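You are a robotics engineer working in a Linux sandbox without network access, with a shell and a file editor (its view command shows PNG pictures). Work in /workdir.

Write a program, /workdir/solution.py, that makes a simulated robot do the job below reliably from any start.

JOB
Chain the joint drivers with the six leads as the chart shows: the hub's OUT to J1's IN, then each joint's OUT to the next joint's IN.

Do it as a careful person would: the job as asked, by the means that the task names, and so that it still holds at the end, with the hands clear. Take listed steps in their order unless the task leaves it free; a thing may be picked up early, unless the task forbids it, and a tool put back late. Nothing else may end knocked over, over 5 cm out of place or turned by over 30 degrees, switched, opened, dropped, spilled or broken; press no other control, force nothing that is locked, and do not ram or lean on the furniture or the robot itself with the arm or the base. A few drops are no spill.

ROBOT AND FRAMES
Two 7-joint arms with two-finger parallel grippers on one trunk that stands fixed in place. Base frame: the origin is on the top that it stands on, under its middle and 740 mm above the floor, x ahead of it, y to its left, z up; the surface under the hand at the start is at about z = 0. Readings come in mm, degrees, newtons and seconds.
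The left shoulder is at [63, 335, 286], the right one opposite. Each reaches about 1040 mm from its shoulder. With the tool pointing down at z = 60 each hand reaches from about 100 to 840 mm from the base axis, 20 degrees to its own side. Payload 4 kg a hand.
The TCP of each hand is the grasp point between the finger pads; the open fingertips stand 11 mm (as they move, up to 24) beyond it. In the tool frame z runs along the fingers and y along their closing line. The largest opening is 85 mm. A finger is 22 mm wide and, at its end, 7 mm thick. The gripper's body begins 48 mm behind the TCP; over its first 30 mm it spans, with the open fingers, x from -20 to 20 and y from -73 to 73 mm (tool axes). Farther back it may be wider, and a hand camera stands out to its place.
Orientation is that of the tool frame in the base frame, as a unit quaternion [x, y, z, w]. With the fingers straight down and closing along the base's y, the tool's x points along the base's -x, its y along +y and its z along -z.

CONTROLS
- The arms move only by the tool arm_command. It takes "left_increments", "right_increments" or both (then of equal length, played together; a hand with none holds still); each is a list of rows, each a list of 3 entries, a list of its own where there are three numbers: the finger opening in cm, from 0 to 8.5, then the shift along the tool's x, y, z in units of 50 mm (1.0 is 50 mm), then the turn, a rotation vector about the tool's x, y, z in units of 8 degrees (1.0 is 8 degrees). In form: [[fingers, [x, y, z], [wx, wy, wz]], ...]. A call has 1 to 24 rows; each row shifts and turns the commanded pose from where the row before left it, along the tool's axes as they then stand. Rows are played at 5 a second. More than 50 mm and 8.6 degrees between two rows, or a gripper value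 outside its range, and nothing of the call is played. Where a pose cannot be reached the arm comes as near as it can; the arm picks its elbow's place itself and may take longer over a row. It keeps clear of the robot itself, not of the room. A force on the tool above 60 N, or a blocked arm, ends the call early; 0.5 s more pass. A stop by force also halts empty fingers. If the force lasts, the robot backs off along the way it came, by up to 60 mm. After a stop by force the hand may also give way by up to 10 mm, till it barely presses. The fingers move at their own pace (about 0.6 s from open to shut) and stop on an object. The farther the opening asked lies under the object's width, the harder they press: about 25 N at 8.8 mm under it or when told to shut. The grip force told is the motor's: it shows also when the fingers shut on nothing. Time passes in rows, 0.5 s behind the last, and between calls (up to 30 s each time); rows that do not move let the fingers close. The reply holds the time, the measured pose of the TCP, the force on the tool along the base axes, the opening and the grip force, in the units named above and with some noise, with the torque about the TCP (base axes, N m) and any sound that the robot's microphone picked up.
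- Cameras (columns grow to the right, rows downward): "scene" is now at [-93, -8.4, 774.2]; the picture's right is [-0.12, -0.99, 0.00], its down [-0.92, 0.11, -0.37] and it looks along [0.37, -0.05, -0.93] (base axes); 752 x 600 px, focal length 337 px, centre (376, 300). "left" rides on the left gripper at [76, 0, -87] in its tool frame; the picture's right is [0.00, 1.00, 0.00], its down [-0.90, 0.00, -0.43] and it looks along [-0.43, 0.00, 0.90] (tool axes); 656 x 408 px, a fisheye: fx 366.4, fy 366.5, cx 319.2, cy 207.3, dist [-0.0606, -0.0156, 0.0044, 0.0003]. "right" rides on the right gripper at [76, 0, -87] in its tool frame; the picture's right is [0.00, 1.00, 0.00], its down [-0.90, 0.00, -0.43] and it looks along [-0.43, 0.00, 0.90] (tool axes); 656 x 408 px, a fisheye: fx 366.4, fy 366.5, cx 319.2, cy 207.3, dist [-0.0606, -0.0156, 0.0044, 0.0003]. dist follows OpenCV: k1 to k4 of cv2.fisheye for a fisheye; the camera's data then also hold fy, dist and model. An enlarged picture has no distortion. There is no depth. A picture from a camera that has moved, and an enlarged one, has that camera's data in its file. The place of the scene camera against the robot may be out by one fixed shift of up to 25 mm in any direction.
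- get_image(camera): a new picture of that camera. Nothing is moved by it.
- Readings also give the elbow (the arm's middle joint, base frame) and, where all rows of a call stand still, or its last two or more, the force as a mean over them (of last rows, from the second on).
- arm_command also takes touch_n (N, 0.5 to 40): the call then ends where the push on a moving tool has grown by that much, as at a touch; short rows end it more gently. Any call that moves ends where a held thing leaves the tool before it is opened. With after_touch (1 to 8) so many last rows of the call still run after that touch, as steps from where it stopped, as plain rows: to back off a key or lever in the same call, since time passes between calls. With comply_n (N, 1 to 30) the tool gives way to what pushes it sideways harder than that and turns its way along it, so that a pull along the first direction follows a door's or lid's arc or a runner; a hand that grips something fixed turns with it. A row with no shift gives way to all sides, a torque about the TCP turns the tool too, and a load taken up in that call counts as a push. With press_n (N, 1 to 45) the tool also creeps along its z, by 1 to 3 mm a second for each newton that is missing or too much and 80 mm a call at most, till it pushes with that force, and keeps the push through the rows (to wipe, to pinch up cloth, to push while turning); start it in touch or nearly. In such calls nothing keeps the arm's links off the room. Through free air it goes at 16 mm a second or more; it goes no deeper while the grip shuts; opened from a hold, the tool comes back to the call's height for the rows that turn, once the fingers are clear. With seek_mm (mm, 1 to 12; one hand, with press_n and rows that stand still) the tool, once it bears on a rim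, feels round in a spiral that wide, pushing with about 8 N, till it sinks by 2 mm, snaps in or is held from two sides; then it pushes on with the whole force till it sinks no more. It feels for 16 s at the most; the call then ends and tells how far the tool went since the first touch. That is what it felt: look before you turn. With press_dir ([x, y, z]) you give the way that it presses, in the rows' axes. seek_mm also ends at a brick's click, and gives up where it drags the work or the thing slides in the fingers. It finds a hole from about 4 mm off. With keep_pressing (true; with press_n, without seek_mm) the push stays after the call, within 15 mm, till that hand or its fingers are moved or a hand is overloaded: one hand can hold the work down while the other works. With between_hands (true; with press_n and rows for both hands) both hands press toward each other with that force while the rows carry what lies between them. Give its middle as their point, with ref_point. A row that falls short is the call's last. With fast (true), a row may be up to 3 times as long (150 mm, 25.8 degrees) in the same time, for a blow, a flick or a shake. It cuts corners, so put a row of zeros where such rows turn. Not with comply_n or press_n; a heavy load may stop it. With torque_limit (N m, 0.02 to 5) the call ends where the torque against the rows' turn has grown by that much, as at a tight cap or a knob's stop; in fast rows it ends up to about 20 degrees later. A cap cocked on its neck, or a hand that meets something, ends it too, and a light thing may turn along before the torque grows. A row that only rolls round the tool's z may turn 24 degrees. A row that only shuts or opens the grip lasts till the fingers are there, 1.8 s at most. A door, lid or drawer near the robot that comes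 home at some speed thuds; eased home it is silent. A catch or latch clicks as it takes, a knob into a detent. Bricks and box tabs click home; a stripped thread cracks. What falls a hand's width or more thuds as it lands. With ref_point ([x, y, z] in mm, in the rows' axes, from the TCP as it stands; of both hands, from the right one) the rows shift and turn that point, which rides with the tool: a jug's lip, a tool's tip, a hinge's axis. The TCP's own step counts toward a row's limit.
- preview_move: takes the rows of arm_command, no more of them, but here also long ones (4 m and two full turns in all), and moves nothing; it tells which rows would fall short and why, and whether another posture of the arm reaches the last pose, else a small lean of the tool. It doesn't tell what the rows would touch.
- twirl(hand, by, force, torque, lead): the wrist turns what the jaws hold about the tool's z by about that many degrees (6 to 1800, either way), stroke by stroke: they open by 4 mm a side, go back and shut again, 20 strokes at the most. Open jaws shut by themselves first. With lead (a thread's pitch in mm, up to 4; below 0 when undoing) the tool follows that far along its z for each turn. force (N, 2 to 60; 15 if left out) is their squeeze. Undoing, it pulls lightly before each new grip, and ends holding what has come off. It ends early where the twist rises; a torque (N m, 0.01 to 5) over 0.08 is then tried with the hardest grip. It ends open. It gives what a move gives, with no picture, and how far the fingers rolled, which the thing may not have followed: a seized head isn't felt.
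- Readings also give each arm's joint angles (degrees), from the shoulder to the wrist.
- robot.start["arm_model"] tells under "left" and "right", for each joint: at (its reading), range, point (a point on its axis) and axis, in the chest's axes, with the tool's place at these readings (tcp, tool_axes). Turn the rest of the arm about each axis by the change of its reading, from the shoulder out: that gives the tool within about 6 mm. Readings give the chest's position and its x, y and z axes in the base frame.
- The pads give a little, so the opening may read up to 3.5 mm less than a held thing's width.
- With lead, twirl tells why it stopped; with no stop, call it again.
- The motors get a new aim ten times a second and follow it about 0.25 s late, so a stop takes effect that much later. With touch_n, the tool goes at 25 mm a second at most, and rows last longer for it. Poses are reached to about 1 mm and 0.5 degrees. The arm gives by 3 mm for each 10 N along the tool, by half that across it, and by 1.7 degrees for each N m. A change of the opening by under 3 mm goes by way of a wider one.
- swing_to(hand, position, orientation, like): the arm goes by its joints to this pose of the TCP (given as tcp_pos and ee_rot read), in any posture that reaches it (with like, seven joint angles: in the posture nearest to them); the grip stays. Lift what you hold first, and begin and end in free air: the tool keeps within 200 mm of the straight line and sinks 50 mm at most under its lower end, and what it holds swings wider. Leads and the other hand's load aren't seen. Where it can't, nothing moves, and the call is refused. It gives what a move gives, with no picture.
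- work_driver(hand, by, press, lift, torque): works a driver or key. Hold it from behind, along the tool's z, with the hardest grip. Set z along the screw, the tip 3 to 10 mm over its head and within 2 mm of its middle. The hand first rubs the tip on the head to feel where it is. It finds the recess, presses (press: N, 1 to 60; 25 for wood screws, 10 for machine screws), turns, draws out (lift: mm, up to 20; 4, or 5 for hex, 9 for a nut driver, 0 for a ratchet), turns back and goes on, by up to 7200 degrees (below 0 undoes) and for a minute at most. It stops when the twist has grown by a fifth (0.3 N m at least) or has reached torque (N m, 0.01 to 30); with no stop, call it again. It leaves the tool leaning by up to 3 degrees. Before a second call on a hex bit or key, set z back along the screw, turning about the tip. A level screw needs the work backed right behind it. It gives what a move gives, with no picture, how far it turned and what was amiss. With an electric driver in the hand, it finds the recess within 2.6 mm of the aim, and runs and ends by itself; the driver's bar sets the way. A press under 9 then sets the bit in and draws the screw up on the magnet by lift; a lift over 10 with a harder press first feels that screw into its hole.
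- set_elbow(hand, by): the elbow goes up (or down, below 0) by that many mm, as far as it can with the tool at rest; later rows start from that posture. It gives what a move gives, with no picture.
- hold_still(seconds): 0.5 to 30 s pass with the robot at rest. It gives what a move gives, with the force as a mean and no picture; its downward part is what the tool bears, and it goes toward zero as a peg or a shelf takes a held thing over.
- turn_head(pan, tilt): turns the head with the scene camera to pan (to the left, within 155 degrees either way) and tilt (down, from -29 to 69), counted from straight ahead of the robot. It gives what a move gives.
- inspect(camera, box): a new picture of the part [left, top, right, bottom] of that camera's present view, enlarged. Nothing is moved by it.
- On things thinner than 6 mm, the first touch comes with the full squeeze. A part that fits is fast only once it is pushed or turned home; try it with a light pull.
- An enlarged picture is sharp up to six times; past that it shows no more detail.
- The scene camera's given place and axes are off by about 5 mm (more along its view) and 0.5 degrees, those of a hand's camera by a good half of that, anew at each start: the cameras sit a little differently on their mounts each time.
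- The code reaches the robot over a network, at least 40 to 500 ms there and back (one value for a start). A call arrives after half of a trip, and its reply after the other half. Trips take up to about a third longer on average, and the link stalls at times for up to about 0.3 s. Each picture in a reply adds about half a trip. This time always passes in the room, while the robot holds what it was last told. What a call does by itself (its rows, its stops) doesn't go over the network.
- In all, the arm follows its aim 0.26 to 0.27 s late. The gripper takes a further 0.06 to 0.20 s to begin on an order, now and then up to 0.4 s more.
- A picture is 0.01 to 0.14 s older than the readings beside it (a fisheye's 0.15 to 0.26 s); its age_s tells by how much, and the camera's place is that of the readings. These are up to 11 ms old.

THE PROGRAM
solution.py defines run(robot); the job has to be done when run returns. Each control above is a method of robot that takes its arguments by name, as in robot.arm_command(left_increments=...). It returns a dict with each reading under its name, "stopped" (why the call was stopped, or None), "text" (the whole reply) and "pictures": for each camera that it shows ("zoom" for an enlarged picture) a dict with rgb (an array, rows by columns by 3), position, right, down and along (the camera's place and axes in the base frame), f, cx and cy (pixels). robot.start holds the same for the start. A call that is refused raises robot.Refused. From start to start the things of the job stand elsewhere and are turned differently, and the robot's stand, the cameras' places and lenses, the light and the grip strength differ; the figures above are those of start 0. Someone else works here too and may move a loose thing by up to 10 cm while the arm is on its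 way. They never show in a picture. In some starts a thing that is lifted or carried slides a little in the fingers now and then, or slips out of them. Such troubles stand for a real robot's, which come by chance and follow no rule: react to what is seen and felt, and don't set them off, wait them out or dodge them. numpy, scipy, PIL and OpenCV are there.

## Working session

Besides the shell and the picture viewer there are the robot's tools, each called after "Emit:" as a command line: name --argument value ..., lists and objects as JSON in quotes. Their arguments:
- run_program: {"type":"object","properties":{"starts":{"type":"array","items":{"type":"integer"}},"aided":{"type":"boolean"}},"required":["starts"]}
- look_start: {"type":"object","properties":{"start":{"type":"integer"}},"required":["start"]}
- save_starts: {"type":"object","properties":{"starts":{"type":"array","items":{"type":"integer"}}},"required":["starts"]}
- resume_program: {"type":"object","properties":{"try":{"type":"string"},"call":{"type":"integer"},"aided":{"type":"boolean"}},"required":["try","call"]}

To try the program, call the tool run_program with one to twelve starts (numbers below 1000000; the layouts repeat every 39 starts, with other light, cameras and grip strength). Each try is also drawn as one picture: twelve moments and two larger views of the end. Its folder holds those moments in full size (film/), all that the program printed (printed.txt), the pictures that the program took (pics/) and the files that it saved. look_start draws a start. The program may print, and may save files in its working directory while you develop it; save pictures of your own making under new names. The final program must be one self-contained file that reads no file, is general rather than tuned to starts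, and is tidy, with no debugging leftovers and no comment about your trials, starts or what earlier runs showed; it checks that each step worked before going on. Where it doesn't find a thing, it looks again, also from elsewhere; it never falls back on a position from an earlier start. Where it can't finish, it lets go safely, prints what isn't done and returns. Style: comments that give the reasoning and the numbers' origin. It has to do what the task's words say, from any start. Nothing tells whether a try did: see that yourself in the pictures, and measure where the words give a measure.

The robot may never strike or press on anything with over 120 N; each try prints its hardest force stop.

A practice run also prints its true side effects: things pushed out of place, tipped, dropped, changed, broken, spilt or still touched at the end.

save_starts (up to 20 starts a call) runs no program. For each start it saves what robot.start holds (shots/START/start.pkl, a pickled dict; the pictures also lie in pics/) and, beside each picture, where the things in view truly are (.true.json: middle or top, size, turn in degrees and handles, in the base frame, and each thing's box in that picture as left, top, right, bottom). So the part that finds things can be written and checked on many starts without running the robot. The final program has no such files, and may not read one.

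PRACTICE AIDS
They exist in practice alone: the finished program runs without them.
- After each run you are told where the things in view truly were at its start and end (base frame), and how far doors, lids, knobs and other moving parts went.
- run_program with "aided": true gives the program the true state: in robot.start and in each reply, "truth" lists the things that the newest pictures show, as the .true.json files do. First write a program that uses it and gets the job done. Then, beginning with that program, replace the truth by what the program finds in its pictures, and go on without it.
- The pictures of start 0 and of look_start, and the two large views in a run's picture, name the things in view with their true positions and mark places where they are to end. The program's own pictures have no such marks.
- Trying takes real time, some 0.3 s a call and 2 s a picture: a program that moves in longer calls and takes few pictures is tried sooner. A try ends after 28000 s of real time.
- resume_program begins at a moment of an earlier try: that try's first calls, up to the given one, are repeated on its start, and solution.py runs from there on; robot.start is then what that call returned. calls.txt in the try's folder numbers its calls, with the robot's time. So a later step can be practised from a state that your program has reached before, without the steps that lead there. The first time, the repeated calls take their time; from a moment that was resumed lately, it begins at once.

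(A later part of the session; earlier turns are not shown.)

```bash
cd /workdir && wc -l src/*.py && cat src/p1_head.py && cat src/p4_job.py
```

```text
   77 src/dev.py
   93 src/p1_head.py
  451 src/p2_see.py
  261 src/p3_arm.py
  561 src/p4_job.py
 1443 total
"""Chain the joint drivers: HUB OUT to J1 IN, then each joint's OUT to the next one's IN.

The scene camera reads the labels on the boxes. The hand cameras measure the sockets and
the plugs. Each plug is gripped from above, carried over the leads that are already in,
and pushed into its socket until it snaps. Lengths are in mm, angles in degrees, and
places in the base frame, whose z = 0 is the bench.
"""
from collections import namedtuple

import cv2
import numpy as np
from scipy.optimize import linear_sum_assignment
from scipy.spatial.transform import Rotation

# The chart, top to bottom. A socket is (box, port).
BOXES = ["HUB", "J1", "J2", "J3", "J4", "J5", "J6"]
LINKS = [((a, "OUT"), (b, "IN")) for a, b in zip(BOXES, BOXES[1:])]

# The boxes, as measured in the hand cameras' pictures. IN lies left of a driver's middle
# and OUT right of it; the hub's one socket is in its middle.
BOX_PITCH, BOX_TOP = 86.0, 68.0
SOCKET_Z, SOCKET_ASIDE = 40.0, 18.0
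SOCKET_SIZE = (14.0, 11.0)
LABEL_BEHIND_FACE = 42.0

# A plug, measured likewise. Its origin is the middle of the body's front, which meets the
# box when the plug is home. x points out through the metal nose. Each part is
# (rear x, front x, rear half width, front half width, rear half height, front half height).
NOSE = (0.0, 12.0, 6.0, 6.0, 4.5, 4.5)
BODY = (-24.0, 0.0, 7.4, 7.4, 6.2, 6.2)
BOOT = (-34.0, -24.0, 2.8, 4.4, 2.0, 3.0)
TAIL = (-42.0, -34.0, 2.0, 2.0, 1.0, 1.0)
LYING_Z = 6.7

# The gripper: half a finger's width, how far the tips stand beyond the TCP when the fingers
# are nearly shut, and where the camera sees the seam between the shut pads end.
PAD_HALF, TIP, SEAM_END = 11.0, 23.5, 21.5

# The head's mast stands on the origin: a round foot, a flat bracket that juts out over the
# bench (two opposite corners), and the pole. The arms stand on round feet too.
FOOT_RADIUS, MAST_RADIUS = 50.0, 28.0
BRACKET = ((-30.0, -34.0, 88.0), (76.0, 34.0, 107.0))
FEET = ((0.0, 0.0, 0.0), (60.0, 330.0, 0.0), (60.0, -330.0, 0.0))

# Colours as (log red/green, log blue/green), less the same for the bench's wood, which
# takes out brightness and colour cast. Each runs from its palest look to its deepest.
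COLOURS = {
    "wood": ((-0.01, 0.02), (0.14, -0.11)),
    "orange": ((0.33, -0.35), (1.00, -1.20)),
    "red": ((0.38, 0.20), (1.30, 0.10)),
    "white": ((-0.12, 0.20), (-0.24, 0.36)),
    "blue": ((-0.42, 0.58), (-0.85, 1.10)),
    "yellow": ((-0.10, -0.30), (-0.05, -1.30)),
    "green": ((-0.45, -0.03), (-1.20, -0.45)),
    "purple": ((0.10, 0.65), (0.40, 1.20)),
}
LEADS = [name for name in COLOURS if name not in ("wood", "orange")]

# The print on the boxes' tops, 2 mm to a character: HUB, J, and the digits 1 to 6.
FONT = """
###..###.###..###.#######. .....###. .###. ..#####.. .#####.. ...#####. ########. ..####..
###..###.###..###.######## .....###. ####. .#######. #######. ..######. ########. .######.
###..###.###..###.###..### .....###. ####. .#######. ######## ..######. ########. ########
###..###.###..###.###..### .....###. ####. ####.#### ###..### ..######. ###...... ###..###
###..###.###..###.###..### .....###. ####. ####.#### ##...### ..######. ###...... ###..##.
###..###.###..###.###..### .....###. .###. ####.#### ....#### .#######. #######.. ###.....
########.###..###.#######. .....###. .###. .....###. ...####. .###.###. ########. ######..
########.###..###.######.. .....###. .###. .....###. ...####. .##..###. ####.###. #######.
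########.###..###.#######. .....###. .###. ....####. ...##### .##..###. .#...###. ########
###..###.###..###.###..### ###..###. .###. ...####.. ....#### ###..###. .....###. ###..###
###..###.###..###.###..### ###..###. .###. ...###... ###..### ###..###. ###..###. ###..###
###..###.###..###.###..### ###..###. .###. ..###.... ###..### ######### ###..###. ###..###
###..###.###..###.###..### ###..###. .###. .####.... ###..### ######### ###..###. ###..###
###..###.########.######## ########. .###. .####.... ######## ######### ########. ########
###..###.########.######## .#######. .###. ######### #######. .....###. ########. #######.
###..###..######..#######. .######.. .###. ######### .######. .....###. .######.. .######.
"""

Plug = namedtuple("Plug", "colour x y z heading score")


def turn(axis, degrees):
    return Rotation.from_euler(axis, degrees, degrees=True).as_matrix()


def wrap(degrees):
    return (degrees + 180.0) % 360.0 - 180.0


def place(plug):
    return np.array([plug.x, plug.y, plug.z])


# ---------------------------------------------------------------------------- the job

# One way to handle a plug. If it isn't direct, the plug is only brought to where it is handier.
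Move = namedtuple("Move", "cost arm plug handle socket grip direct")


class Job:
    # Loose plugs travel with their axis this high: over the seated ones and their cables.
    CARRY_Z = 72.0
    # From this height a whole lead, 370 mm long when it hangs, clears them too.
    FETCH_Z = 410.0
    # A lead that lies this far from its link would drag its other plug through them.
    FAR = 280.0
    # Wide enough to pass a plug with 3.5 mm to spare, narrow enough to fit between two sockets' plugs.
    OPENING = 22.0

    def __init__(self, robot):
        self.robot, self.readings = robot, robot.start
        self.arms = [Arm(self, "right"), Arm(self, "left")]
        self.arm = None         # the arm at work; the other one is parked
        self.row = None
        self.loose = {colour: [] for colour in LEADS}   # the loose plugs as last seen
        self.seated = {}        # socket: colour of the plug that is home in it
        self.leads = {}         # link: colour of its lead
        self.misses = []        # (plug, grip) of the grasps that failed
        self.rolls = 0          # how often a plug was found on its side
        self.sounds = []

    def call(self, control, **arguments):
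        self.readings = getattr(self.robot, control)(**arguments)
        self.sounds += [line for line in self.readings["text"].splitlines() if line.startswith("heard")]
        return self.readings

    def heard(self, sound):
        """Whether that sound has come since it was last asked for."""
        count = len(self.sounds)
        self.sounds = [line for line in self.sounds if sound not in line]
        return len(self.sounds) < count

    def enlarge(self, camera, picture, points, margin):
        """An enlarged picture of the part of this one that holds the points."""
        pixels, size = picture.pixel(points), picture.rgb.shape[1::-1]
        low = np.clip(pixels.min(0) - margin, 0, np.subtract(size, 40))
        high = np.clip(pixels.max(0) + margin, low + 40, size)
        reply = self.robot.inspect(camera=camera, box=[int(v) for v in (*low, *high)])
        return Picture(reply["pictures"]["zoom"], picture.eye - picture.data["position"])

    def use(self, arm):
        """Bring this arm in, after parking the other."""
        if arm is self.arm:
            return
        if self.arm is not None and not self.arm.park():
            raise GaveUp(f"the {self.arm.hand} arm can't get out of the way")
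        self.arm = arm
        if not arm.unpark():
            raise GaveUp(f"the {arm.hand} arm can't get to the bench")
        for y in (0, -60, 60):
            if arm.camera_error is None:
                arm.go(Pose((200, y, 240), 0, 0))
                arm.calibrate()

    def look_from(self, pose):
        """A picture from this pose over the bench, or from as near to it as the hand gets."""
        # Each arm works best across the trunk.
        if self.arm is None or pose.point[1] * self.arm.side > 200:
            self.use(self.arms[0] if pose.point[1] > 0 else self.arms[1])
        arm, middle = self.arm, np.array([240, -100 * self.arm.side, pose.point[2] + 20])
        arm.rise(110)
        arm.opening = 85.0
        for share in np.linspace(0, 1, 9):
            view = shifted(pose, share * (middle - pose.point))
            way = arm.route(view) if arm.may_reach(view, 12) else None
            if way is not None:
                break
        else:
            arm.rise(300)
            arm.unpark()
            way = []
        arm.go(*way, view)
        return arm.picture()

    def look_down(self, x, y, height, pitch=15):
        """A picture with the camera over this point. Leant by 15 degrees it looks nearly straight down."""
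        pose = Pose(np.array([max(x, 90), y, height]), 0, pitch)
        return self.look_from(shifted(pose, tool_axes(pose) @ [-76, 0, 87]))

    def look_at_row(self, aside, height=150):
        """Over the boxes' fronts the sockets show in the middle of the picture, clear of the fingers."""
        return self.look_from(Pose(self.row.point(-10, aside, height), self.row.yaw, 0))

    # ------------------------------------------------------------------ finding things

    def read_labels(self):
        """The rough row and the scene picture that it was read from."""
        for head in (None, (0, 62), (-20, 55), (20, 55)):
            if head:
                self.call("turn_head", pan=head[0], tilt=head[1])
            whole = Picture(self.robot.get_image(camera="scene")["pictures"]["scene"])
            scene = self.enlarge("scene", whole, [(x, y, 0) for x in (0, 400) for y in (-480, 380)], 5)
            rough = read_row(scene) or read_row(whole)
            if rough:
                return rough, scene
        raise GaveUp("the labels of the boxes can't be read")

    def measure_row(self):
        """Measure the free sockets with a hand's camera."""
        self.use(self.arm or self.arms[0])
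        sightings = []
        for height in (150, 190):
            for across in (-110, 30, 170):
                picture = self.look_at_row(-across * self.arm.side - self.row.middle[1], height)
                sightings += [item for item in find_sockets(picture, self.row).items() if item[0] not in self.seated]
            row = fit_row(self.row, sightings)
            if row:
                return row
        return None

    def find_things(self):
        self.row, scene = self.read_labels()
        row = self.measure_row()
        if row is None:
            raise GaveUp("the sockets can't be made out")
        # The row also shows how far the scene camera is out, so its picture gives the leads' places.
        scene.eye, self.row = scene.eye + row.middle - self.row.middle, row
        finder = self.finder(scene, (90, -50), (380, 1000))
        for colour in LEADS:
            self.loose[colour] = finder.find(colour, 1.0)[:2]
            if not self.loose[colour]:
                self.locate(colour)

    def finder(self, picture, middle, size, step=1.0):
        """A PlugFinder for the bench, blind to the boxes, the seated plugs and the robot itself."""
        plan = Plan(picture, (*middle, LYING_Z), size, step)
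        plan.hide([self.row.point(x, y, z) for x in (0, 65) for y in (-320, 320) for z in (0, BOX_TOP)])
        for socket in self.seated:
            plan.hide(on_plug(self.row.seated(socket), corners((-30, 0, 9, 9, 7, 7))))
        ring = FOOT_RADIUS * np.array([turn("z", angle)[:, 0] for angle in range(0, 360, 30)])
        for foot in FEET:
            plan.hide(np.vstack([foot + ring, foot + ring + (0, 0, 30)]))
        if picture.eye[2] > BRACKET[1][2] + 30:
            plan.hide([(x, y, z) for x, _, _ in BRACKET for _, y, _ in BRACKET for _, _, z in BRACKET])
        if picture.eye[2] < 600:
            for outline in self.arm.finger_outlines():
                plan.hide(outline)
        return PlugFinder(plan, wood_tint(picture, self.row))

    def locate(self, colour):
        """A lead's loose plugs and the view that shows them; it looks further till it has them."""
        face, wanted = self.row.middle[0], 2 - list(self.seated.values()).count(colour)
        # A lead that hasn't been seen yet is most likely hidden by the mast.
        expected = np.mean([p.y for p in self.loose[colour]] or 0.0)
        sweep = sorted(range(-300, 301, 150), key=lambda y: abs(y - expected))
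        # Upright, the camera sees to the foot of the boxes; leant by 35 degrees it looks back past the mast.
        views = ([(face - 105, expected, 15), (face - 80, expected - 60, 0), (150, expected + 60, 35)]
                 + [(x, y, pitch) for x, pitch in ((face - 105, 15), (150, 35), (face - 80, 0)) for y in sweep])
        best = [], None
        for count, (x, y, pitch) in enumerate(views):
            finder = self.finder(self.look_down(x, y, 320, pitch), (110, y), (380, 600))
            best = max(best, (finder.find(colour)[:wanted], finder), key=lambda found: len(found[0]))
            if len(best[0]) == wanted or best[0] and count >= 2:
                self.loose[colour] = best[0]
                return best
        raise GaveUp(f"no loose {colour} plug can be found")

    def look_closely(self, plug):
        """The plug seen from straight above, where hanging cables show in their true places, or None."""
        x, y, _ = on_plug(plug, [-25, 0, 0])
        finder = self.finder(self.look_down(x, y, 240), (x - 20, y), (240, 300), 0.7)
        near = [p for p in finder.find(plug.colour, 0.25) if gap(p, plug) < 20]
        return self.clutter(finder, min(near, key=lambda p: gap(p, plug))) if near else None

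    def clutter(self, finder, plug):
        # A lead that is plugged in keeps within 70 mm of its two sockets, left and right.
        spans = {colour: self.span(link) + (-70, 70)
                 for link, colour in self.leads.items() if any(socket in self.seated for socket in link)}
        return Clutter(finder, plug, spans)

    def span(self, link):
        return np.sort([self.row.seated(socket).y for socket in link])

    def buried(self, plug, link):
        """Under how many of the links before this one a plug lies; one just beside it counts in part."""
        # A lead that is plugged in reaches about 150 mm out from the boxes.
        near = np.clip((self.row.local(place(plug))[0] + 190) / 40, 0, 1)
        return near * sum(np.clip(min(plug.y - low, high - plug.y) / 50 + 0.7, 0, 1)
                          for low, high in map(self.span, LINKS[:LINKS.index(link)]))

    def travel(self, link, colour):
        return abs(np.mean([p.y for p in self.loose[colour]]) - self.span(link).mean())

    def choose_lead(self, link):
        """The free lead for this link, such that the leads still to come don't get buried under it.

        That matters more than a short way: a buried lead is hard to grip and ends up woven into the others.
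        """
        links = [other for other in LINKS if other not in self.leads]
        colours = [colour for colour in LEADS if colour not in self.leads.values()]

        def cost(other, colour):
            way = self.travel(other, colour) / self.FAR
            buried = np.mean([self.buried(plug, other) for plug in self.loose[colour]])
< truncated lines 302-380 >
...cket):
                continue
            self.use(arm)
            path = self.approach(grip, handle)
            if direct:
                path += self.carry(grip, plug, self.before(socket)) + [grip.pose(self.row.seated(socket))]
            way = arm.route(*path)
            if way is not None:
                return move, way
            # Grips that differ only by a few mm along the plug stand or fall together.
            moves = [m for m in moves if (m.arm, m.handle, m.grip[1:], m.direct) != (arm, handle, grip[1:], direct)]
        raise GaveUp(f"no hand gets at the {choices[0][0].plug.colour} plug")

    def handiness(self, spot, socket):
        """The cost of taking a plug from this spot to the socket."""
        grips = (Grip(back, pitch, reverse) for reverse in (False, True) for pitch in (0, 10, 20) for back in (14, 23))
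        # The margin allows for the plug springing back a little when it is let go.
        costs = (grip.pitch / 10 + 3 * grip.reverse for grip in grips for arm in self.arms
                 if self.gets_at(arm, grip, spot, 8) and self.inserts(arm, grip, socket))
        return next(costs, 20)

    def spots(self, colour):
        """Places for a plug in front of the row, pointing at it."""
        return [Plug(colour, *self.row.point(ahead, left, LYING_Z), self.row.yaw, 0.0)
                for ahead in range(-35, -136, -20) for left in range(-320, 321, 16)]

    # ------------------------------------------------------------------ handling a plug

    def pick(self, move, way):
        """Close the fingers on the plug or its cable. True if they stop on it."""
        arm, grip = move.arm, move.grip
        above, _, grasp = self.approach(grip, move.handle)
        arm.opening = self.OPENING
        if not arm.go(*way, above):
            return False
        if not arm.go(grasp, step=5, touch_n=6) and arm.point[2] > grasp.point[2] + 3:
            return False
        arm.fingers(0.0)
        # The body measures 13 by 15 mm and 19.6 across its corners; the cable is 4 mm thick.
        return 8.5 < arm.width < 20.5 if grip.back < 25 else 1.0 < arm.width < 6.5

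    def slide_out(self, move, clutter):
        """Slide the held plug over the bench, out from under other leads. Returns the move from there on."""
        _, arm, plug, handle, socket, grip, _ = move
        options = []
        for angle in range(-100, 101, 25):
            for length in (20, 35, 50, 70):
                dx, dy, _ = -length * turn("z", handle.heading + angle)[:, 0]
                spot, goal = (p._replace(x=p.x + dx, y=p.y + dy) for p in (plug, handle))
                if self.gets_at(arm, grip, goal):
                    # Pulled sideways by a long stretch of cable, the plug lags behind.
                    cost = clutter.in_the_way(handle, grip.back, grip.pitch, goal) + abs(angle) * grip.back / 2000
                    cost += (clutter.covers(spot, grip.back) / 5 if move.direct
                             else self.handiness(spot, socket) + clutter.crowding(spot))
                    options.append((cost + length / 30, spot, goal._replace(z=LYING_Z + 2)))
        for _, spot, goal in sorted(options)[:6]:
            if arm.allows(grip.pose(goal)):
                arm.go(grip.pose(goal), step=5, touch_n=7)
                return move._replace(plug=spot, handle=goal)
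        return move

    def let_go(self):
        """Open just wide enough to clear the plug and draw back, feeling for a cable on a finger."""
        arm = self.arm
        arm.fingers(self.OPENING)
        goal = drawn_back(arm.pose, 60)
        for _ in range(3):
            if arm.go(goal, step=5, touch_n=5):
                return
            # Giving way to its pull slackens the cable, so that it drops off the opened fingers.
            pull = arm.reading("contact_force") * (1, 1, 0)
            give = 12 * pull / max(np.linalg.norm(pull), 1.0)
            arm.opening = 45.0
            arm.go(shifted(arm.pose, give), step=4, touch_n=7)
            goal = shifted(goal, give)
        arm.go(goal, step=5)

    def insert(self, grip, socket):
        """Push the held plug, which stands before the socket, home. True if it snapped in."""
        arm, before = self.arm, self.before(socket)
        self.heard("snap")
        # The nose jams if it is over 5 degrees askew. A cable that runs over another lead lifts its plug's
        # tail, so nose-down tilts are tried first. The tip of such a nose lay 2 mm low, on the bench;
        # that of one which lay on something was high.
        for tilt, rise, seek in ((0, 0, None), (9, 2, 4), (0, 0, 8), (18, 2, 4), (-9, -5, 5)):
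            pose = shifted(pivoted(grip.pose(before), before, "y", -tilt), [0, 0, rise])
            if tilt and not arm.allows(pose):
                continue
            arm.go(pose, step=4)
            # The nose rubs with about 11 N and latches below 20 N.
            arm.press(turn("z", self.row.yaw)[:, 0], 22, 2.4, **({"seek_mm": seek} if seek else {}))
            if self.heard("snap"):
                return True
            arm.go(pose, step=4)
        return False

    def put_down(self, move, clutter, twin, roll=0):
        """Lay the held plug on a free spot from which one grip takes it on to the socket.

        The twin is the lead's other plug. With a roll, the plug is turned about its length on the way.
        """
        _, arm, plug, handle, socket, grip, _ = move
        link = next(link for link in LINKS if socket in link)
        side = np.sign(self.row.seated(socket).y - self.span(link).mean())

        def cost(spot):
            # Crossing its twin would twist the lead, and crossing other leads may wind it round them.
            crossed = max(0.0, 40 - side * (spot.y - twin.y)) / 5 + clutter.crossed(spot) / 30
            return self.handiness(spot, socket) + clutter.crowding(spot) + crossed + gap(spot, plug) / 60

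        # The cable between the boots is about 300 mm long.
        spots = [spot for spot in self.spots(plug.colour)
                 if max(gap(spot, plug), gap(spot, twin)) < 220 and self.gets_at(arm, grip, spot)]
        for spot in sorted(spots, key=cost)[:25] + [handle]:
            # A rolled hand's lower finger hangs 10 mm under the plug.
            low = spot._replace(z=LYING_Z + (11 if roll else 1))
            *across, _ = self.carry(grip, handle, low)
            down = [pivoted(grip.pose(p), p, "x", roll) for p in (low._replace(z=self.CARRY_Z), low)]
            if arm.allows(*across, *down) and is_clear(down[-1], self.row, self.seated):
                # Fingers that stand too wide may hold another lead's cable as well.
                arm.go(*across, down[0], **({"step": 5, "touch_n": 7} if roll else {"step": 20}))
                arm.go(down[1], step=5, touch_n=5)
                self.loose[plug.colour] = [spot]
                return

    def fetch(self, move, link):
        """Lift a whole lead by the held plug, carry it over the others and lay it down by its link."""
        _, arm, plug, _, socket, grip, _ = move
        other = link[socket == link[0]]
        # Let down slowly, a lead takes its U again, with the plugs 46 mm apart.
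        aside = 46 * np.sign(self.row.aside(other) - self.row.aside(socket))

        def cost(spot):
            ends = ((spot, socket), (spot._replace(y=spot.y + aside), other))
            # Beyond the row's ends there may be no bench.
            return sum(self.handiness(end, goal) + 30 * self.buried(end, link) + gap(end, self.before(goal)) / 60
                       + max(0.0, abs(self.row.local(place(end))[1]) - 330) for end, goal in ends)

        spots = [spot for spot in self.spots(plug.colour) if gap(spot, self.before(socket)) < 200]
        for spot in sorted(spots, key=cost):
            # The plug may as well be let go with its nose down, if the arm has to lean more than it did.
            for lean in (grip._replace(pitch=grip.pitch + more) for more in (0, 10, 20, 30)):
                top = plug._replace(x=200, y=np.clip(plug.y, -170, 170), z=self.FETCH_Z, heading=0)
                lift = [self.carry(grip, move.handle, top)[0], grip.pose(top)]
                # The hanging plug meets the bench first, and must not swing onto the boxes.
                over = [lean.pose(drawn_out(spot, 25)._replace(z=z)) for z in (self.FETCH_Z, 250)]
                down = [lean.pose(spot._replace(z=z)) for z in (self.CARRY_Z, LYING_Z + 1)]
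                if self.gets_at(arm, lean, spot) and arm.allows(*lift, *over, *down):
                    if not arm.go(*lift, step=5, touch_n=7):
                        self.misses.append(move)
                        arm.go(lift[0], grip.pose(move.handle._replace(z=LYING_Z + 3)), step=5, touch_n=7)
                        return
                    arm.go(over[0], step=12)
                    arm.play(arm.still(10))
                    arm.go(over[1], down[0], step=12)
                    arm.go(down[1], step=5, touch_n=5)
                    self.loose[plug.colour] = [spot, spot._replace(y=spot.y + aside)]
                    return

    def plug_in(self, link):
        """One attempt to get one more end of this link's lead into its socket."""
        colour = self.leads[link]
        plugs, survey = self.locate(colour)
        far = self.travel(link, colour) > self.FAR and not any(socket in self.seated for socket in link)
        # Only the arm on the link's own side reaches high enough over it to let a whole lead down.
        arms = [arm for arm in self.arms if not far or arm.side * self.span(link).mean() > 0]
        planned, _ = self.plan([(self.clutter(survey, plug), socket, 0.0 if far else cost)
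                                for plug, socket, cost in self.pairings(plugs, link)], arms)
        around = self.clutter(survey, planned.plug)
        clutter = self.look_closely(planned.plug)
        if clutter is None:
            if not any(gap(miss.plug, planned.plug) < 5 for miss in self.misses):
                self.misses.append(planned)
                return
            # It hasn't been moved, as two surveys agree; the close view just doesn't show it.
            clutter = around
        move, way = self.plan([(clutter, planned.socket, 0.0)], arms)
        if not self.pick(move, way):
            self.misses.append(move)
            self.let_go()
            return
        twins = [plug for plug in plugs if plug is not planned.plug]
        twin = (twins + [self.row.seated(s) for s in link if s != move.socket])[0]
        arm, grip, seated = move.arm, move.grip, False
        upright = grip.back > 25 or 13.9 < arm.width < 16.5
        # A cable that lies over the plug would ride along, and a plug on a long stretch of cable would dangle.
        if clutter.covers(move.plug, grip.back) > 15 or grip.back > 50:
            move = self.slide_out(move, clutter)
            self.loose[colour] = [move.plug]
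            if not grip.on_body:
                self.let_go()
                return
        if far:
            self.fetch(move, link)
        elif not upright:
            # A lead whose bend stands on edge holds its plugs on their sides. It topples one way or the other.
            self.rolls += 1
            self.put_down(move, around, twin, roll=45 * (-1) ** self.rolls)
        elif not move.direct:
            self.put_down(move, around, twin)
        else:
            seated = self.take_to_socket(move)
            if not seated and arm.width > 1.0:
                here = self.before(move.socket)._replace(colour=colour)
                self.put_down(move._replace(plug=here, handle=here), around, twin)
        self.let_go()
        if seated:
            self.seated[move.socket] = colour
            self.loose[colour] = twins or [move.plug]
            self.check([move.socket])

    def take_to_socket(self, move):
        """Carry the held plug to its socket and push it home. True if it snapped in."""
        arm, grip, before = move.arm, move.grip, self.before(move.socket)
        *across, _ = self.carry(grip, move.handle, before)
        return (arm.go(*across, step=20) and arm.go(grip.pose(before), step=5, touch_n=7)
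                and arm.width > 10 and self.insert(grip, move.socket))

    def push_home(self, socket, out):
        """Grip a plug that stands out of its socket by so many mm and press it in."""
        plug = drawn_out(self.row.seated(socket), out)
        for arm in sorted(self.arms, key=lambda a: a is not self.arm):
            for grip in (Grip(back, pitch, False) for pitch in (0, 10, -10, 20) for back in (14, 23)):
                if self.inserts(arm, grip, socket):
                    self.use(arm)
                    arm.opening = self.OPENING
                    if arm.allows(*self.approach(grip, plug)):
                        arm.go(self.approach(grip, plug)[0])
                        arm.go(grip.pose(plug), step=5, touch_n=6)
                        arm.fingers(0.0)
                        arm.press(turn("z", self.row.yaw)[:, 0], 22, 2.0)
                        return self.let_go()
        return None

    def check(self, sockets):
        """Look at these seated plugs; press in one that stands out and strike off one that is gone."""
        picture, middle = None, np.inf
        for socket in sorted(sockets, key=self.row.aside):
            aside, colour = self.row.aside(socket), self.seated[socket]
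            if abs(aside - middle) > 60:
                middle = aside + (50 if len(sockets) > 1 else 0)
                picture = self.look_at_row(middle)
            out = self.proud(picture, socket, colour)
            if out is None or out > 3:
                out = self.proud(self.look_at_row(aside, 130), socket, colour)
            if out is None:
                del self.seated[socket]
            elif out > 3:
                self.push_home(socket, out)

    def open_links(self):
        return [link for link in LINKS if not all(socket in self.seated for socket in link)]

    def work(self):
        for arm in self.arms[::-1]:
            arm.park()
        self.find_things()
        attempts = dict.fromkeys(LINKS, 0)
        while self.open_links():
            link = self.open_links()[0]
            if link not in self.leads:
                self.leads[link] = self.choose_lead(link)
            attempts[link] += 1
            if attempts[link] > 12:
                raise GaveUp(f"the {self.leads[link]} lead won't go in")
            self.plug_in(link)
            # A plug that is pulled out pops.
            if self.heard("pop") or not self.open_links():
                self.check(list(self.seated))


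def run(robot):
    job = Job(robot)
    try:
        job.work()
    except (GaveUp, robot.Refused) as reason:
        print("Stopped:", reason)
    if job.arm is not None:
        job.let_go()
        job.arm.park()
    missing = [" ".join(socket) for link in LINKS for socket in link if socket not in job.seated]
    print("Not plugged: " + ", ".join(missing) if missing else "The chain is complete.")
```

```bash
cd /workdir && cat src/p3_arm.py && cat src/dev.py && cat build.sh && cat ed.py
```

```text
# ---------------------------------------------------------------------------- moving

class GaveUp(Exception):
    """The job can't go on; the message says why."""


# With all angles zero the fingers point down and close along y. Pitch leans the wrist ahead.
Pose = namedtuple("Pose", "point yaw pitch roll", defaults=[0.0])
DOWN = np.diag([-1.0, 1.0, -1.0])


def tool_axes(pose):
    return turn("ZXY", [pose.yaw, pose.roll, pose.pitch]) @ DOWN


def pose_of(point, axes):
    yaw, roll, pitch = Rotation.from_matrix(axes @ DOWN).as_euler("ZXY", degrees=True)
    return Pose(point, yaw, pitch, roll)


def pivoted(pose, plug, axis, degrees):
    """The pose turned about one of a plug's axes through the tip of its nose."""
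    own, tip = turn("z", plug.heading), on_plug(plug, [NOSE[1], 0.0, 0.0])
    matrix = own @ turn(axis, degrees) @ own.T
    return pose_of(tip + matrix @ (pose.point - tip), matrix @ tool_axes(pose))


def shifted(pose, by):
    return pose._replace(point=np.add(pose.point, by))


def drawn_back(pose, mm):
    return shifted(pose, -mm * tool_axes(pose)[:, 2])


class Arm:
    """One arm with its gripper and camera.

    Rows count from the commanded pose, not the measured one, so that pose is kept as the aim.
    """

    def __init__(self, job, hand):
        self.job, self.hand = job, hand
        self.side = 1 if hand == "left" else -1
        self.opening = 85.0
        self.camera_error = None
        self.aim = self.point, self.axes
        model = job.robot.start["arm_model"][hand]
        joints = np.array(model["point"], float)
        self.shoulder = joints[1] + job.robot.start["chest position"]
        self.wrist_length = np.linalg.norm(model["tcp"] - joints[5])

    def reading(self, name):
        return np.array(self.job.readings[f"{self.hand}_{name}"], float)

    @property
    def point(self):
        return self.reading("tcp_pos")

    @property
    def axes(self):
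        return Rotation.from_quat(self.reading("ee_rot")).as_matrix()

    @property
    def width(self):
        return float(self.reading("grip_width"))

    @property
    def pose(self):
        return pose_of(*self.aim)

    def unwound(self, yaw):
        """The last joint can't pass its stop, which lies a quarter turn toward the other arm."""
        return wrap(yaw - 90 * self.side) + 90 * self.side

    def may_reach(self, pose, margin=0.0):
        """A first sieve, by what the robot's previews allow.

        The elbow's range leaves 250 to 731 mm from shoulder to wrist. The camera has to stay
        80 mm from the axis of the other arm's foot, and the gripper 105 mm.
        """
        wrist, gripper, camera = pose.point + np.array(
            [(0, 0, -self.wrist_length), (0, 0, -100), (76, 0, -87)]) @ tool_axes(pose).T
        foot = np.array([FEET[1][0], -self.side * FEET[1][1]])
        return (250 + margin < np.linalg.norm(wrist - self.shoulder) < 731 - margin
                and np.linalg.norm(camera[:2] - foot) > 80 + margin
                and np.linalg.norm(gripper[:2] - foot) > 105 + margin)

    def steps(self, path, step, swing):
        """Poses along straight lines from the aim through the path, at most so many mm and degrees apart."""
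        for start, goal in zip([self.pose, *path], path):
            a, b = (np.array([*p.point, self.unwound(p.yaw), p.pitch, p.roll]) for p in (start, goal))
            count = int(max(np.linalg.norm(b[:3] - a[:3]) / step, np.linalg.norm(b[3:] - a[3:]) / swing)) + 1
            for between in np.linspace(a, b, count + 1)[1:]:
                yield Pose(between[:3], *between[3:])

    def rows(self, path, step, swing):
        rows, (point, axes) = [], self.aim
        for pose in self.steps(path, step, swing):
            twist = Rotation.from_matrix(axes.T @ tool_axes(pose)).as_rotvec(degrees=True)
            rows.append([self.opening / 10, ((pose.point - point) @ axes / 50).tolist(), (twist / 8).tolist()])
            point, axes = pose.point, tool_axes(pose)
        return rows

    def still(self, count):
        return [[self.opening / 10, [0.0] * 3, [0.0] * 3]] * count

    def play(self, rows, **options):
        """Play rows, 24 to a call. False if something stopped them."""
        for first in range(0, len(rows), 24):
            if self.job.call("arm_command", **{f"{self.hand}_increments": rows[first:first + 24]},
                             **options)["stopped"]:
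                self.aim = self.point, self.axes
                return False
        return True

    def allows(self, *path):
        """Whether the path is clear of the room, which the robot doesn't know, and within its reach."""
        if not all(is_clear(pose, self.job.row) for pose in self.steps(path, 25, 20)):
            return False
        rows = self.rows(path, 2000, 100)
        return "fall short" not in self.job.robot.preview_move(**{f"{self.hand}_increments": rows})["text"]

    def route(self, *path):
        """The poses to pass on the way to a path, or None if there is no way.

        Close to the mast or the other arm the hand has no room to turn, so it may have to go by the middle.
        """
        middle = (240, self.side * np.clip(self.side * path[0].point[1], -170, 60), 170)
        for way in ([], [self.pose._replace(point=middle), path[0]._replace(point=middle)]):
            if self.allows(*way, *path):
                return way
        return None

    def go(self, *path, step=35, **options):
        """Move through the poses. True if the hand got to the last one."""
        point, axes = np.array(path[-1].point, float), tool_axes(path[-1])

        def arrived():
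            # Poses are reached to 1 mm and 0.5 degrees.
            twist = np.degrees(Rotation.from_matrix(self.axes.T @ axes).magnitude())
            return np.linalg.norm(self.point - point) < 1.8 and twist < 1.2

        for _ in range(2):
            if not self.play(self.rows(path, step, 7) + self.still(1), **options):
                return False
            if arrived() or self.play(self.still(1)) and arrived():
                self.aim = point, axes
                return True
            # The hand isn't just late: the aim has gone astray.
            self.aim, path = (self.point, self.axes), path[-1:]
        return np.linalg.norm(self.point - point) < 4

    def press(self, direction, newtons, seconds, **options):
        """Creep along a direction of the base frame till the hand pushes with this force, then ease off."""
        way = (direction @ self.axes).tolist()
        self.play(self.still(round(5 * seconds)), press_n=newtons, press_dir=way, **options)
        # The arm is springy: at 22 N its aim lies 15 mm beyond the hand, and would stay there.
        self.play(self.still(6), press_n=1.5, press_dir=way)
        self.aim = self.point, self.axes

    def fingers(self, opening):
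        self.opening = opening
        self.play(self.still(4))

    def rise(self, z):
        if self.point[2] < z - 5:
            self.go(shifted(self.pose, [0, 0, z - self.point[2]]))

    def swing(self, pose, like):
        """Change posture in free air. False if the robot refuses."""
        try:
            self.job.call("swing_to", hand=self.hand, position=[float(v) for v in pose.point], like=like,
                          orientation=Rotation.from_matrix(tool_axes(pose)).as_quat().tolist())
        except self.job.robot.Refused:
            return False
        self.aim = self.point, self.axes
        return np.linalg.norm(self.point - pose.point) < 20

    def park(self):
        """Out to the arm's own side, clear of the other arm and of the scene camera's view."""
        # A swing may sink by 50 mm, and the chart is 270 mm tall. It bulges toward the wall
        # behind the chart, unless the hand is first drawn in as close to the shoulder as it will end.
        self.rise(200)
        outward = (self.point - self.shoulder) * (1, 1, 0)
        x, y, _ = self.shoulder + outward * 370 / np.linalg.norm(outward)
        self.go(Pose((max(x, 230), y, 380), 0, 0))
        return any(self.swing(Pose((x, 600 * self.side, 380), 90 * self.side, 0), [-45, 10, 0, 80, 0, 90, 135])
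                   for x in (330, 260, 400))

    def unpark(self):
        """In front of the trunk, elbow up."""
        return any(self.swing(Pose((x, 0, 340), 0, 0), [60, 10, 0, 100, 0, 70, 120]) for x in (230, 280))

    def picture(self, around=None, size=120):
        """A picture from the hand's camera, whole or enlarged round a point."""
        shift = np.zeros(3) if self.camera_error is None else self.axes @ self.camera_error
        picture = Picture(self.job.robot.get_image(camera=self.hand)["pictures"][self.hand], shift)
        return picture if around is None else self.job.enlarge(self.hand, picture, [around], size / 2)

    def calibrate(self):
        self.fingers(0.0)
        error = mount_error(self.picture(self.point + self.axes @ [PAD_HALF, 0, 5]), self.point, self.axes)
        if error is not None and np.linalg.norm(error) < 10:
            self.camera_error = error

    def finger_outlines(self):
        """For each finger, points round its pad and round its links."""
        inner = self.width / 2
        pad = [(x, y, z) for x in (-13, 13) for y in (inner - 2, inner + 16) for z in (TIP + 2, -30)]
        links = [(x, y, z) for x in (-22, 22) for y in (inner - 6, inner + 45) for z in (-13, -50)]
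        return [self.point + np.multiply(part, (1, side, 1)) @ self.axes.T
                for part in (pad, links) for side in (-1, 1)]


def hand_points():
    """Points some 10 mm apart on the hand's outline, in tool axes."""
    # Pads, finger links, the gripper's body and the wrist as (half x, half y, z).
    sections = np.array([(11, 20, TIP), (11, 27, 15), (11, 27, 0), (19.5, 40, -14.5), (20, 60, -48),
                         (45, 60, -78), (45, 45, -130), (48, 48, -200), (48, 48, -360)])
    steps = np.linspace(-1, 1, 7)
    square = np.array([(a, b, 1) for a in steps for b in steps if 1 in (abs(a), abs(b))])
    rings = np.linspace(sections[:-1], sections[1:], 4).reshape(-1, 1, 3) * square
    camera = np.mgrid[50:101:12.5, -28:29:14, -112:-71:20].reshape(3, -1).T
    return np.vstack([rings.reshape(-1, 3), camera])


def is_clear(pose, row, seated=(), outline=hand_points()):
    """Whether the hand there stays off the bench, the mast, the boxes, their plugs and the chart."""
    points = pose.point + outline @ tool_axes(pose).T
    x, y, z = points.T
    ahead, left, _ = row.local(points).T
    low, high = np.array(BRACKET)
    hits = [z < 0.5,
            np.hypot(x, y) < np.where(z < high[2], FOOT_RADIUS, MAST_RADIUS) + 5,
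            ((points > low - 5) & (points < high + 5)).all(1),
            (ahead > -0.5) & (ahead < 65) & (np.abs(left) < 325) & (z < BOX_TOP + 2),
            # The chart stands 124 mm behind the boxes' fronts and leans back.
            (ahead > 110 + 0.45 * z) & (z < 290)]
    beside_plugs = (ahead > TAIL[0]) & (np.abs(z - SOCKET_Z) < 8)
    hits += [beside_plugs & (np.abs(left - row.aside(socket)) < 8) for socket in seated]
    return not np.any(hits)


class Grip(namedtuple("Grip", "back pitch reverse")):
    """A way to hold a plug: how far behind its origin the fingertips close, how far the wrist
    leans toward its nose, and whether the hand's camera is ahead of the fingers."""

    @property
    def on_body(self):
        return 8 < self.back < 25

    def pose(self, plug):
        # Upright tips stop 5 mm over the bench and so pass over a 4 mm cable that lies there.
        # A leaning pad dips with one corner; the boot and the cable itself need lower tips.
        height = max(5.0 if self.back < 25 else 1.5, 2.0 + PAD_HALF * np.sin(np.radians(abs(self.pitch))))
        tips = on_plug(plug, [-self.back, 0.0, height - LYING_Z])
        pose = Pose(tips, plug.heading + 180, -self.pitch) if self.reverse else Pose(tips, plug.heading, self.pitch)
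        return drawn_back(pose, TIP)




# ======================= DEV ONLY =======================
import pickle, time, traceback, builtins
np.set_printoptions(precision=1, suppress=True, linewidth=250)
_LOG = open('dev.log', 'w')
def _log(*a):
    builtins.print(*a, file=_LOG, flush=True)
def print(*a):
    _log('PRINT', *a); builtins.print(*a)
def _f(v):
    if isinstance(v, Plug): return f'{(v.colour or "-")[:3]}({v.x:.1f},{v.y:.1f},{v.z:.0f},h{v.heading:.1f},s{v.score:.2f})'
    if isinstance(v, Pose): return f'P({v.point[0]:.1f},{v.point[1]:.1f},{v.point[2]:.1f},y{v.yaw:.0f},p{v.pitch:.0f})'
    if isinstance(v, Move): return f'M({v.cost:.1f} {v.arm.hand} {_f(v.plug)} {v.socket} {_f(v.grip)} {v.direct})'
    if isinstance(v, Clutter): return 'C:' + _f(v.plug)
    if isinstance(v, Grip): return 'G'+str(tuple(v))
    if isinstance(v, Arm): return v.hand
    if isinstance(v, (PlugFinder, Picture, Job)): return '_'
    if isinstance(v, Row): return f'Row({v.middle},{v.yaw:.2f})'
    if isinstance(v, (list, tuple)): return '[' + ' '.join(map(_f, v)) + ']'
    if isinstance(v, (float, np.floating)): return f'{v:.1f}'
    return str(v)
class _Robot:
    def __init__(s, r):
        s._r = r; s.start = r.start; s.Refused = r.Refused; s.n = 0; s.t = 0; s.stops = []; s.pops = 0; s.cut = False
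    def __getattr__(s, name):
        fn = getattr(s._r, name)
        def call(**kw):
            s.n += 1
            if s.t > DEV_LIMIT and not s.cut:
                s.cut = True; raise GaveUp('dev time limit')
            try: r = fn(**kw)
            except s.Refused as e:
                _log(f'   #{s.n} {name} REFUSED {e}'); raise
            h = kw.get('hand') or ('left' if 'left_increments' in kw else 'right')
            if 't' in r and h + '_tcp_pos' in r:
                s.t = r['t']
                extra = [l for l in r['text'].split('\n') if not l.startswith(('t:', 'left', 'right', 'chest', 'head'))]
                s.pops += 'pop' in r['text']
                _log(f'   #{s.n} t{r["t"]:.0f} {name[:5]} {h[0]}', {k: v for k, v in kw.items() if k in ('touch_n', 'press_n', 'seek_mm')} or '', np.array(r[h + '_tcp_pos']), 'F', np.array(r[h + '_contact_force']), 'w', r[h + '_grip_width'], 'q', np.round(r[h + '_joint angles']).astype(int), r['stopped'] or '', ' / '.join(extra)[:200])
            elif name == 'preview_move':
                _log(f'   #{s.n} preview {h[0]}', r['text'][:200].replace('\n', ' / '))
            else:
                _log(f'   #{s.n} {name} {kw}')
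            return r
        return call
_count = {}
def _trace(cls, name):
    fn = getattr(cls, name)
    def w(*a, **k):
        _log('>', name, *map(_f, a[1:]), k or '')
        r = fn(*a, **k)
        _log('<', name, _f(r))
        _count[name] = _count.get(name, 0) + 1
        return r
    setattr(cls, name, w)
for _n in DEV_TRACE:
    if hasattr(Job, _n): _trace(Job, _n)
_run = run
_init = Job.__init__
def _keep(self, robot):
    global _job
    _job = self; _init(self, robot)
Job.__init__ = _keep
def run(robot):
    r = _Robot(robot)
    try:
        _run(r)
    except Exception:
        _log(traceback.format_exc()); builtins.print(traceback.format_exc()[-600:])
    try:
        _log('ROW', _f(_job.row), [a.camera_error for a in _job.arms])
        z = robot.inspect(camera='scene', box=[200, 190, 560, 450])['pictures']['zoom']['rgb']
        cv2.imwrite('end.png', np.asarray(z)[:, :, ::-1])
    except Exception:
        _log(traceback.format_exc())
    builtins.print('seated', len(_job.seated), 'pops', r.pops, 't', int(r.t), *[f'{k}:{v}' for k, v in _count.items() if k in ('plug_in', 'insert', 'put_down', 'slide_out', 'push_home', 'fetch')], 'miss', len(_job.misses))
#!/bin/bash
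cd /workdir
cat src/p1_head.py src/p2_see.py src/p3_arm.py src/p4_job.py > main.py
if [ "$1" = final ]; then cp main.py solution.py; else
(cat main.py; echo; echo "DEV_TRACE='plug_in locate plan pick insert put_down proud push_home measure_row slide_out look_closely fetch'.split(); DEV_LIMIT=${LIMIT:-850}"; cat src/dev.py; [ -n "$1" ] && cat $1) > solution.py; fi
python3 -c "compile(open('solution.py').read(),'s','exec')"
A='src/p3_arm.py'; J='src/p4_job.py'; S='src/p2_see.py'; H='src/p1_head.py'; D='src/dev.py'
def sub(path, old, new):
    s=open(path).read()
    assert s.count(old)==1, (path, s.count(old), old[:60])
    open(path,'w').write(s.replace(old,new))
def method(path, name, new):
    """replace a whole method/function by name"""
    import re
    s=open(path).read()
    m=re.search(r'^( *)def '+name+r'\(.*?(?=^\s*\n(?:\1| {0,4})(?:def |class |@|# -)|\Z)', s, re.S|re.M)
    assert m, name
    open(path,'w').write(s[:m.start()]+new.strip('\n')+'\n'+s[m.end():])
```

```bash
cd /workdir && sed -n 195,300p src/p4_job.py
```

```text
        """
        links = [other for other in LINKS if other not in self.leads]
        colours = [colour for colour in LEADS if colour not in self.leads.values()]

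        def cost(other, colour):
            way = self.travel(other, colour) / self.FAR
            buried = np.mean([self.buried(plug, other) for plug in self.loose[colour]])
            # For the last link the bench is free, so a far lead can be lifted out and brought over whole.
            return 0.2 + buried / 2 if way > 1 and other == LINKS[-1] else 2 * way ** 4 + buried

        _, choice = linear_sum_assignment([[cost(other, colour) for colour in colours] for other in links])
        return colours[choice[links.index(link)]]

    def proud(self, picture, socket, colour):
        """How far the plug in this socket stands out from home, or None if there is none."""
        home = self.row.seated(socket, colour)
        plan = Plan(picture, body_middle(home), (90, 60), 0.5, home.heading)
        return PlugFinder(plan, wood_tint(picture, self.row)).proud(home)

    # ------------------------------------------------------------------ planning a move

    def grips(self, clutter):
        """(cost, handle, grip) for the ways to grip a lying plug."""
        plug, options = clutter.plug, []
        for handle, back in clutter.holds():
            tips = on_plug(handle, [-back, 0, 0])
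            # A poor fit means that the plug lies askew or on its twin; then the cable is the safer hold.
            base = 4 + back / 20 if back > 25 else (4 if back < 8 else (back - 14) / 6) + 12 * (plug.score < 0.6)
            for pitch in (0, 10, -10, 20, -20, 30, 40, 50):
                cost = base + abs(pitch) / 10 + clutter.in_the_way(handle, back, pitch)
                for grip in (Grip(back, pitch, False), Grip(back, pitch, True)):
                    missed = sum(5 * (np.linalg.norm(on_plug(m.handle, [-m.grip.back, 0, 0]) - tips) < 8)
                                 + 2 * (m.grip[1:] == grip[1:]) for m in self.misses if gap(m.plug, plug) < 10)
                    options.append((cost + 3 * grip.reverse + missed, handle, grip))
        return options

    def approach(self, grip, handle):
        """Poses from above the hanging cables down to the grasp."""
        return [drawn_back(grip.pose(handle), mm) for mm in (60, 30, 0)]

    def gets_at(self, arm, grip, handle, margin=0.0):
        return all(arm.may_reach(pose, margin) and is_clear(pose, self.row, self.seated)
                   for pose in self.approach(grip, handle))

    def carry(self, grip, plug, goal):
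        """Poses that lift a held plug, carry it and lower it to the goal."""
        lift = self.CARRY_Z - plug.z
        up = drawn_back(grip.pose(plug), lift) if grip.pitch > 20 else shifted(grip.pose(plug), [0, 0, lift])
        return [up, grip.pose(goal._replace(z=self.CARRY_Z)), grip.pose(goal)]

    def before(self, socket):
        """A plug lined up with the socket, its nose 5 mm short of it."""
        return drawn_out(self.row.seated(socket), 17)

    def inserts(self, arm, grip, socket):
        """Whether this grip suits the push into the socket; the nose jams if it leans."""
        poses = [grip.pose(self.before(socket)), grip.pose(self.row.seated(socket))]
        return grip.on_body and all(arm.may_reach(pose) and is_clear(pose, self.row) for pose in poses)

    def pairings(self, plugs, link):
        """(plug, socket, cost). The lead's left leg goes to the left, so that it doesn't twist into a loop."""
        sockets = sorted((s for s in link if s not in self.seated), key=self.row.aside)
        if len(plugs) < len(sockets):
            sockets = [min(sockets, key=lambda s: abs(self.row.seated(s).y - plugs[0].y))]
        if len(plugs) == 1:
            return [(plugs[0], sockets[0], 0.0)]
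        # The legs are compared half way to the bend, since the plugs themselves may lie crossed.
        plugs = sorted(plugs, key=lambda p: drawn_out(p, 85).y)
        # Better the end whose move spreads the lead than the one that is pushed across the other.
        return [(plug, socket, max(0.0, outward * (plug.y - self.row.seated(socket).y)) / 10)
                for plug, socket, outward in zip(plugs, sockets, (-1, 1))]

    def plan(self, choices, arms):
        """The cheapest move that the robot can make, and the way to it, given (clutter, socket, cost)."""
        moves = []
        for clutter, socket, extra in choices:
            for cost, handle, grip in self.grips(clutter):
                for arm in arms:
                    moves.append(Move(cost + extra + 8, arm, clutter.plug, handle, socket, grip, False))
                    if grip.on_body:
                        moves.append(Move(cost + extra, arm, clutter.plug, handle, socket, grip, True))
        while moves:
            move = min(moves, key=lambda m: m.cost + 2.5 * (m.arm is not self.arm))
            moves.remove(move)
            _, arm, plug, handle, socket, grip, direct = move
            if not self.gets_at(arm, grip, handle) or direct and not self.inserts(arm, grip, socket):
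                continue
            self.use(arm)
            path = self.approach(grip, handle)
            if direct:
                path += self.carry(grip, plug, self.before(socket)) + [grip.pose(self.row.seated(socket))]
            way = arm.route(*path)
            if way is not None:
                return move, way
            # Grips that differ only by a few mm along the plug stand or fall together.
            moves = [m for m in moves if (m.arm, m.handle, m.grip[1:], m.direct) != (arm, handle, grip[1:], direct)]
        raise GaveUp(f"no hand gets at the {choices[0][0].plug.colour} plug")

    def handiness(self, spot, socket):
        """The cost of taking a plug from this spot to the socket."""
        grips = (Grip(back, pitch, reverse) for reverse in (False, True) for pitch in (0, 10, 20) for back in (14, 23))
        # The margin allows for the plug springing back a little when it is let go.
        costs = (grip.pitch / 10 + 3 * grip.reverse for grip in grips for arm in self.arms
                 if self.gets_at(arm, grip, spot, 8) and self.inserts(arm, grip, socket))
        return next(costs, 20)
```

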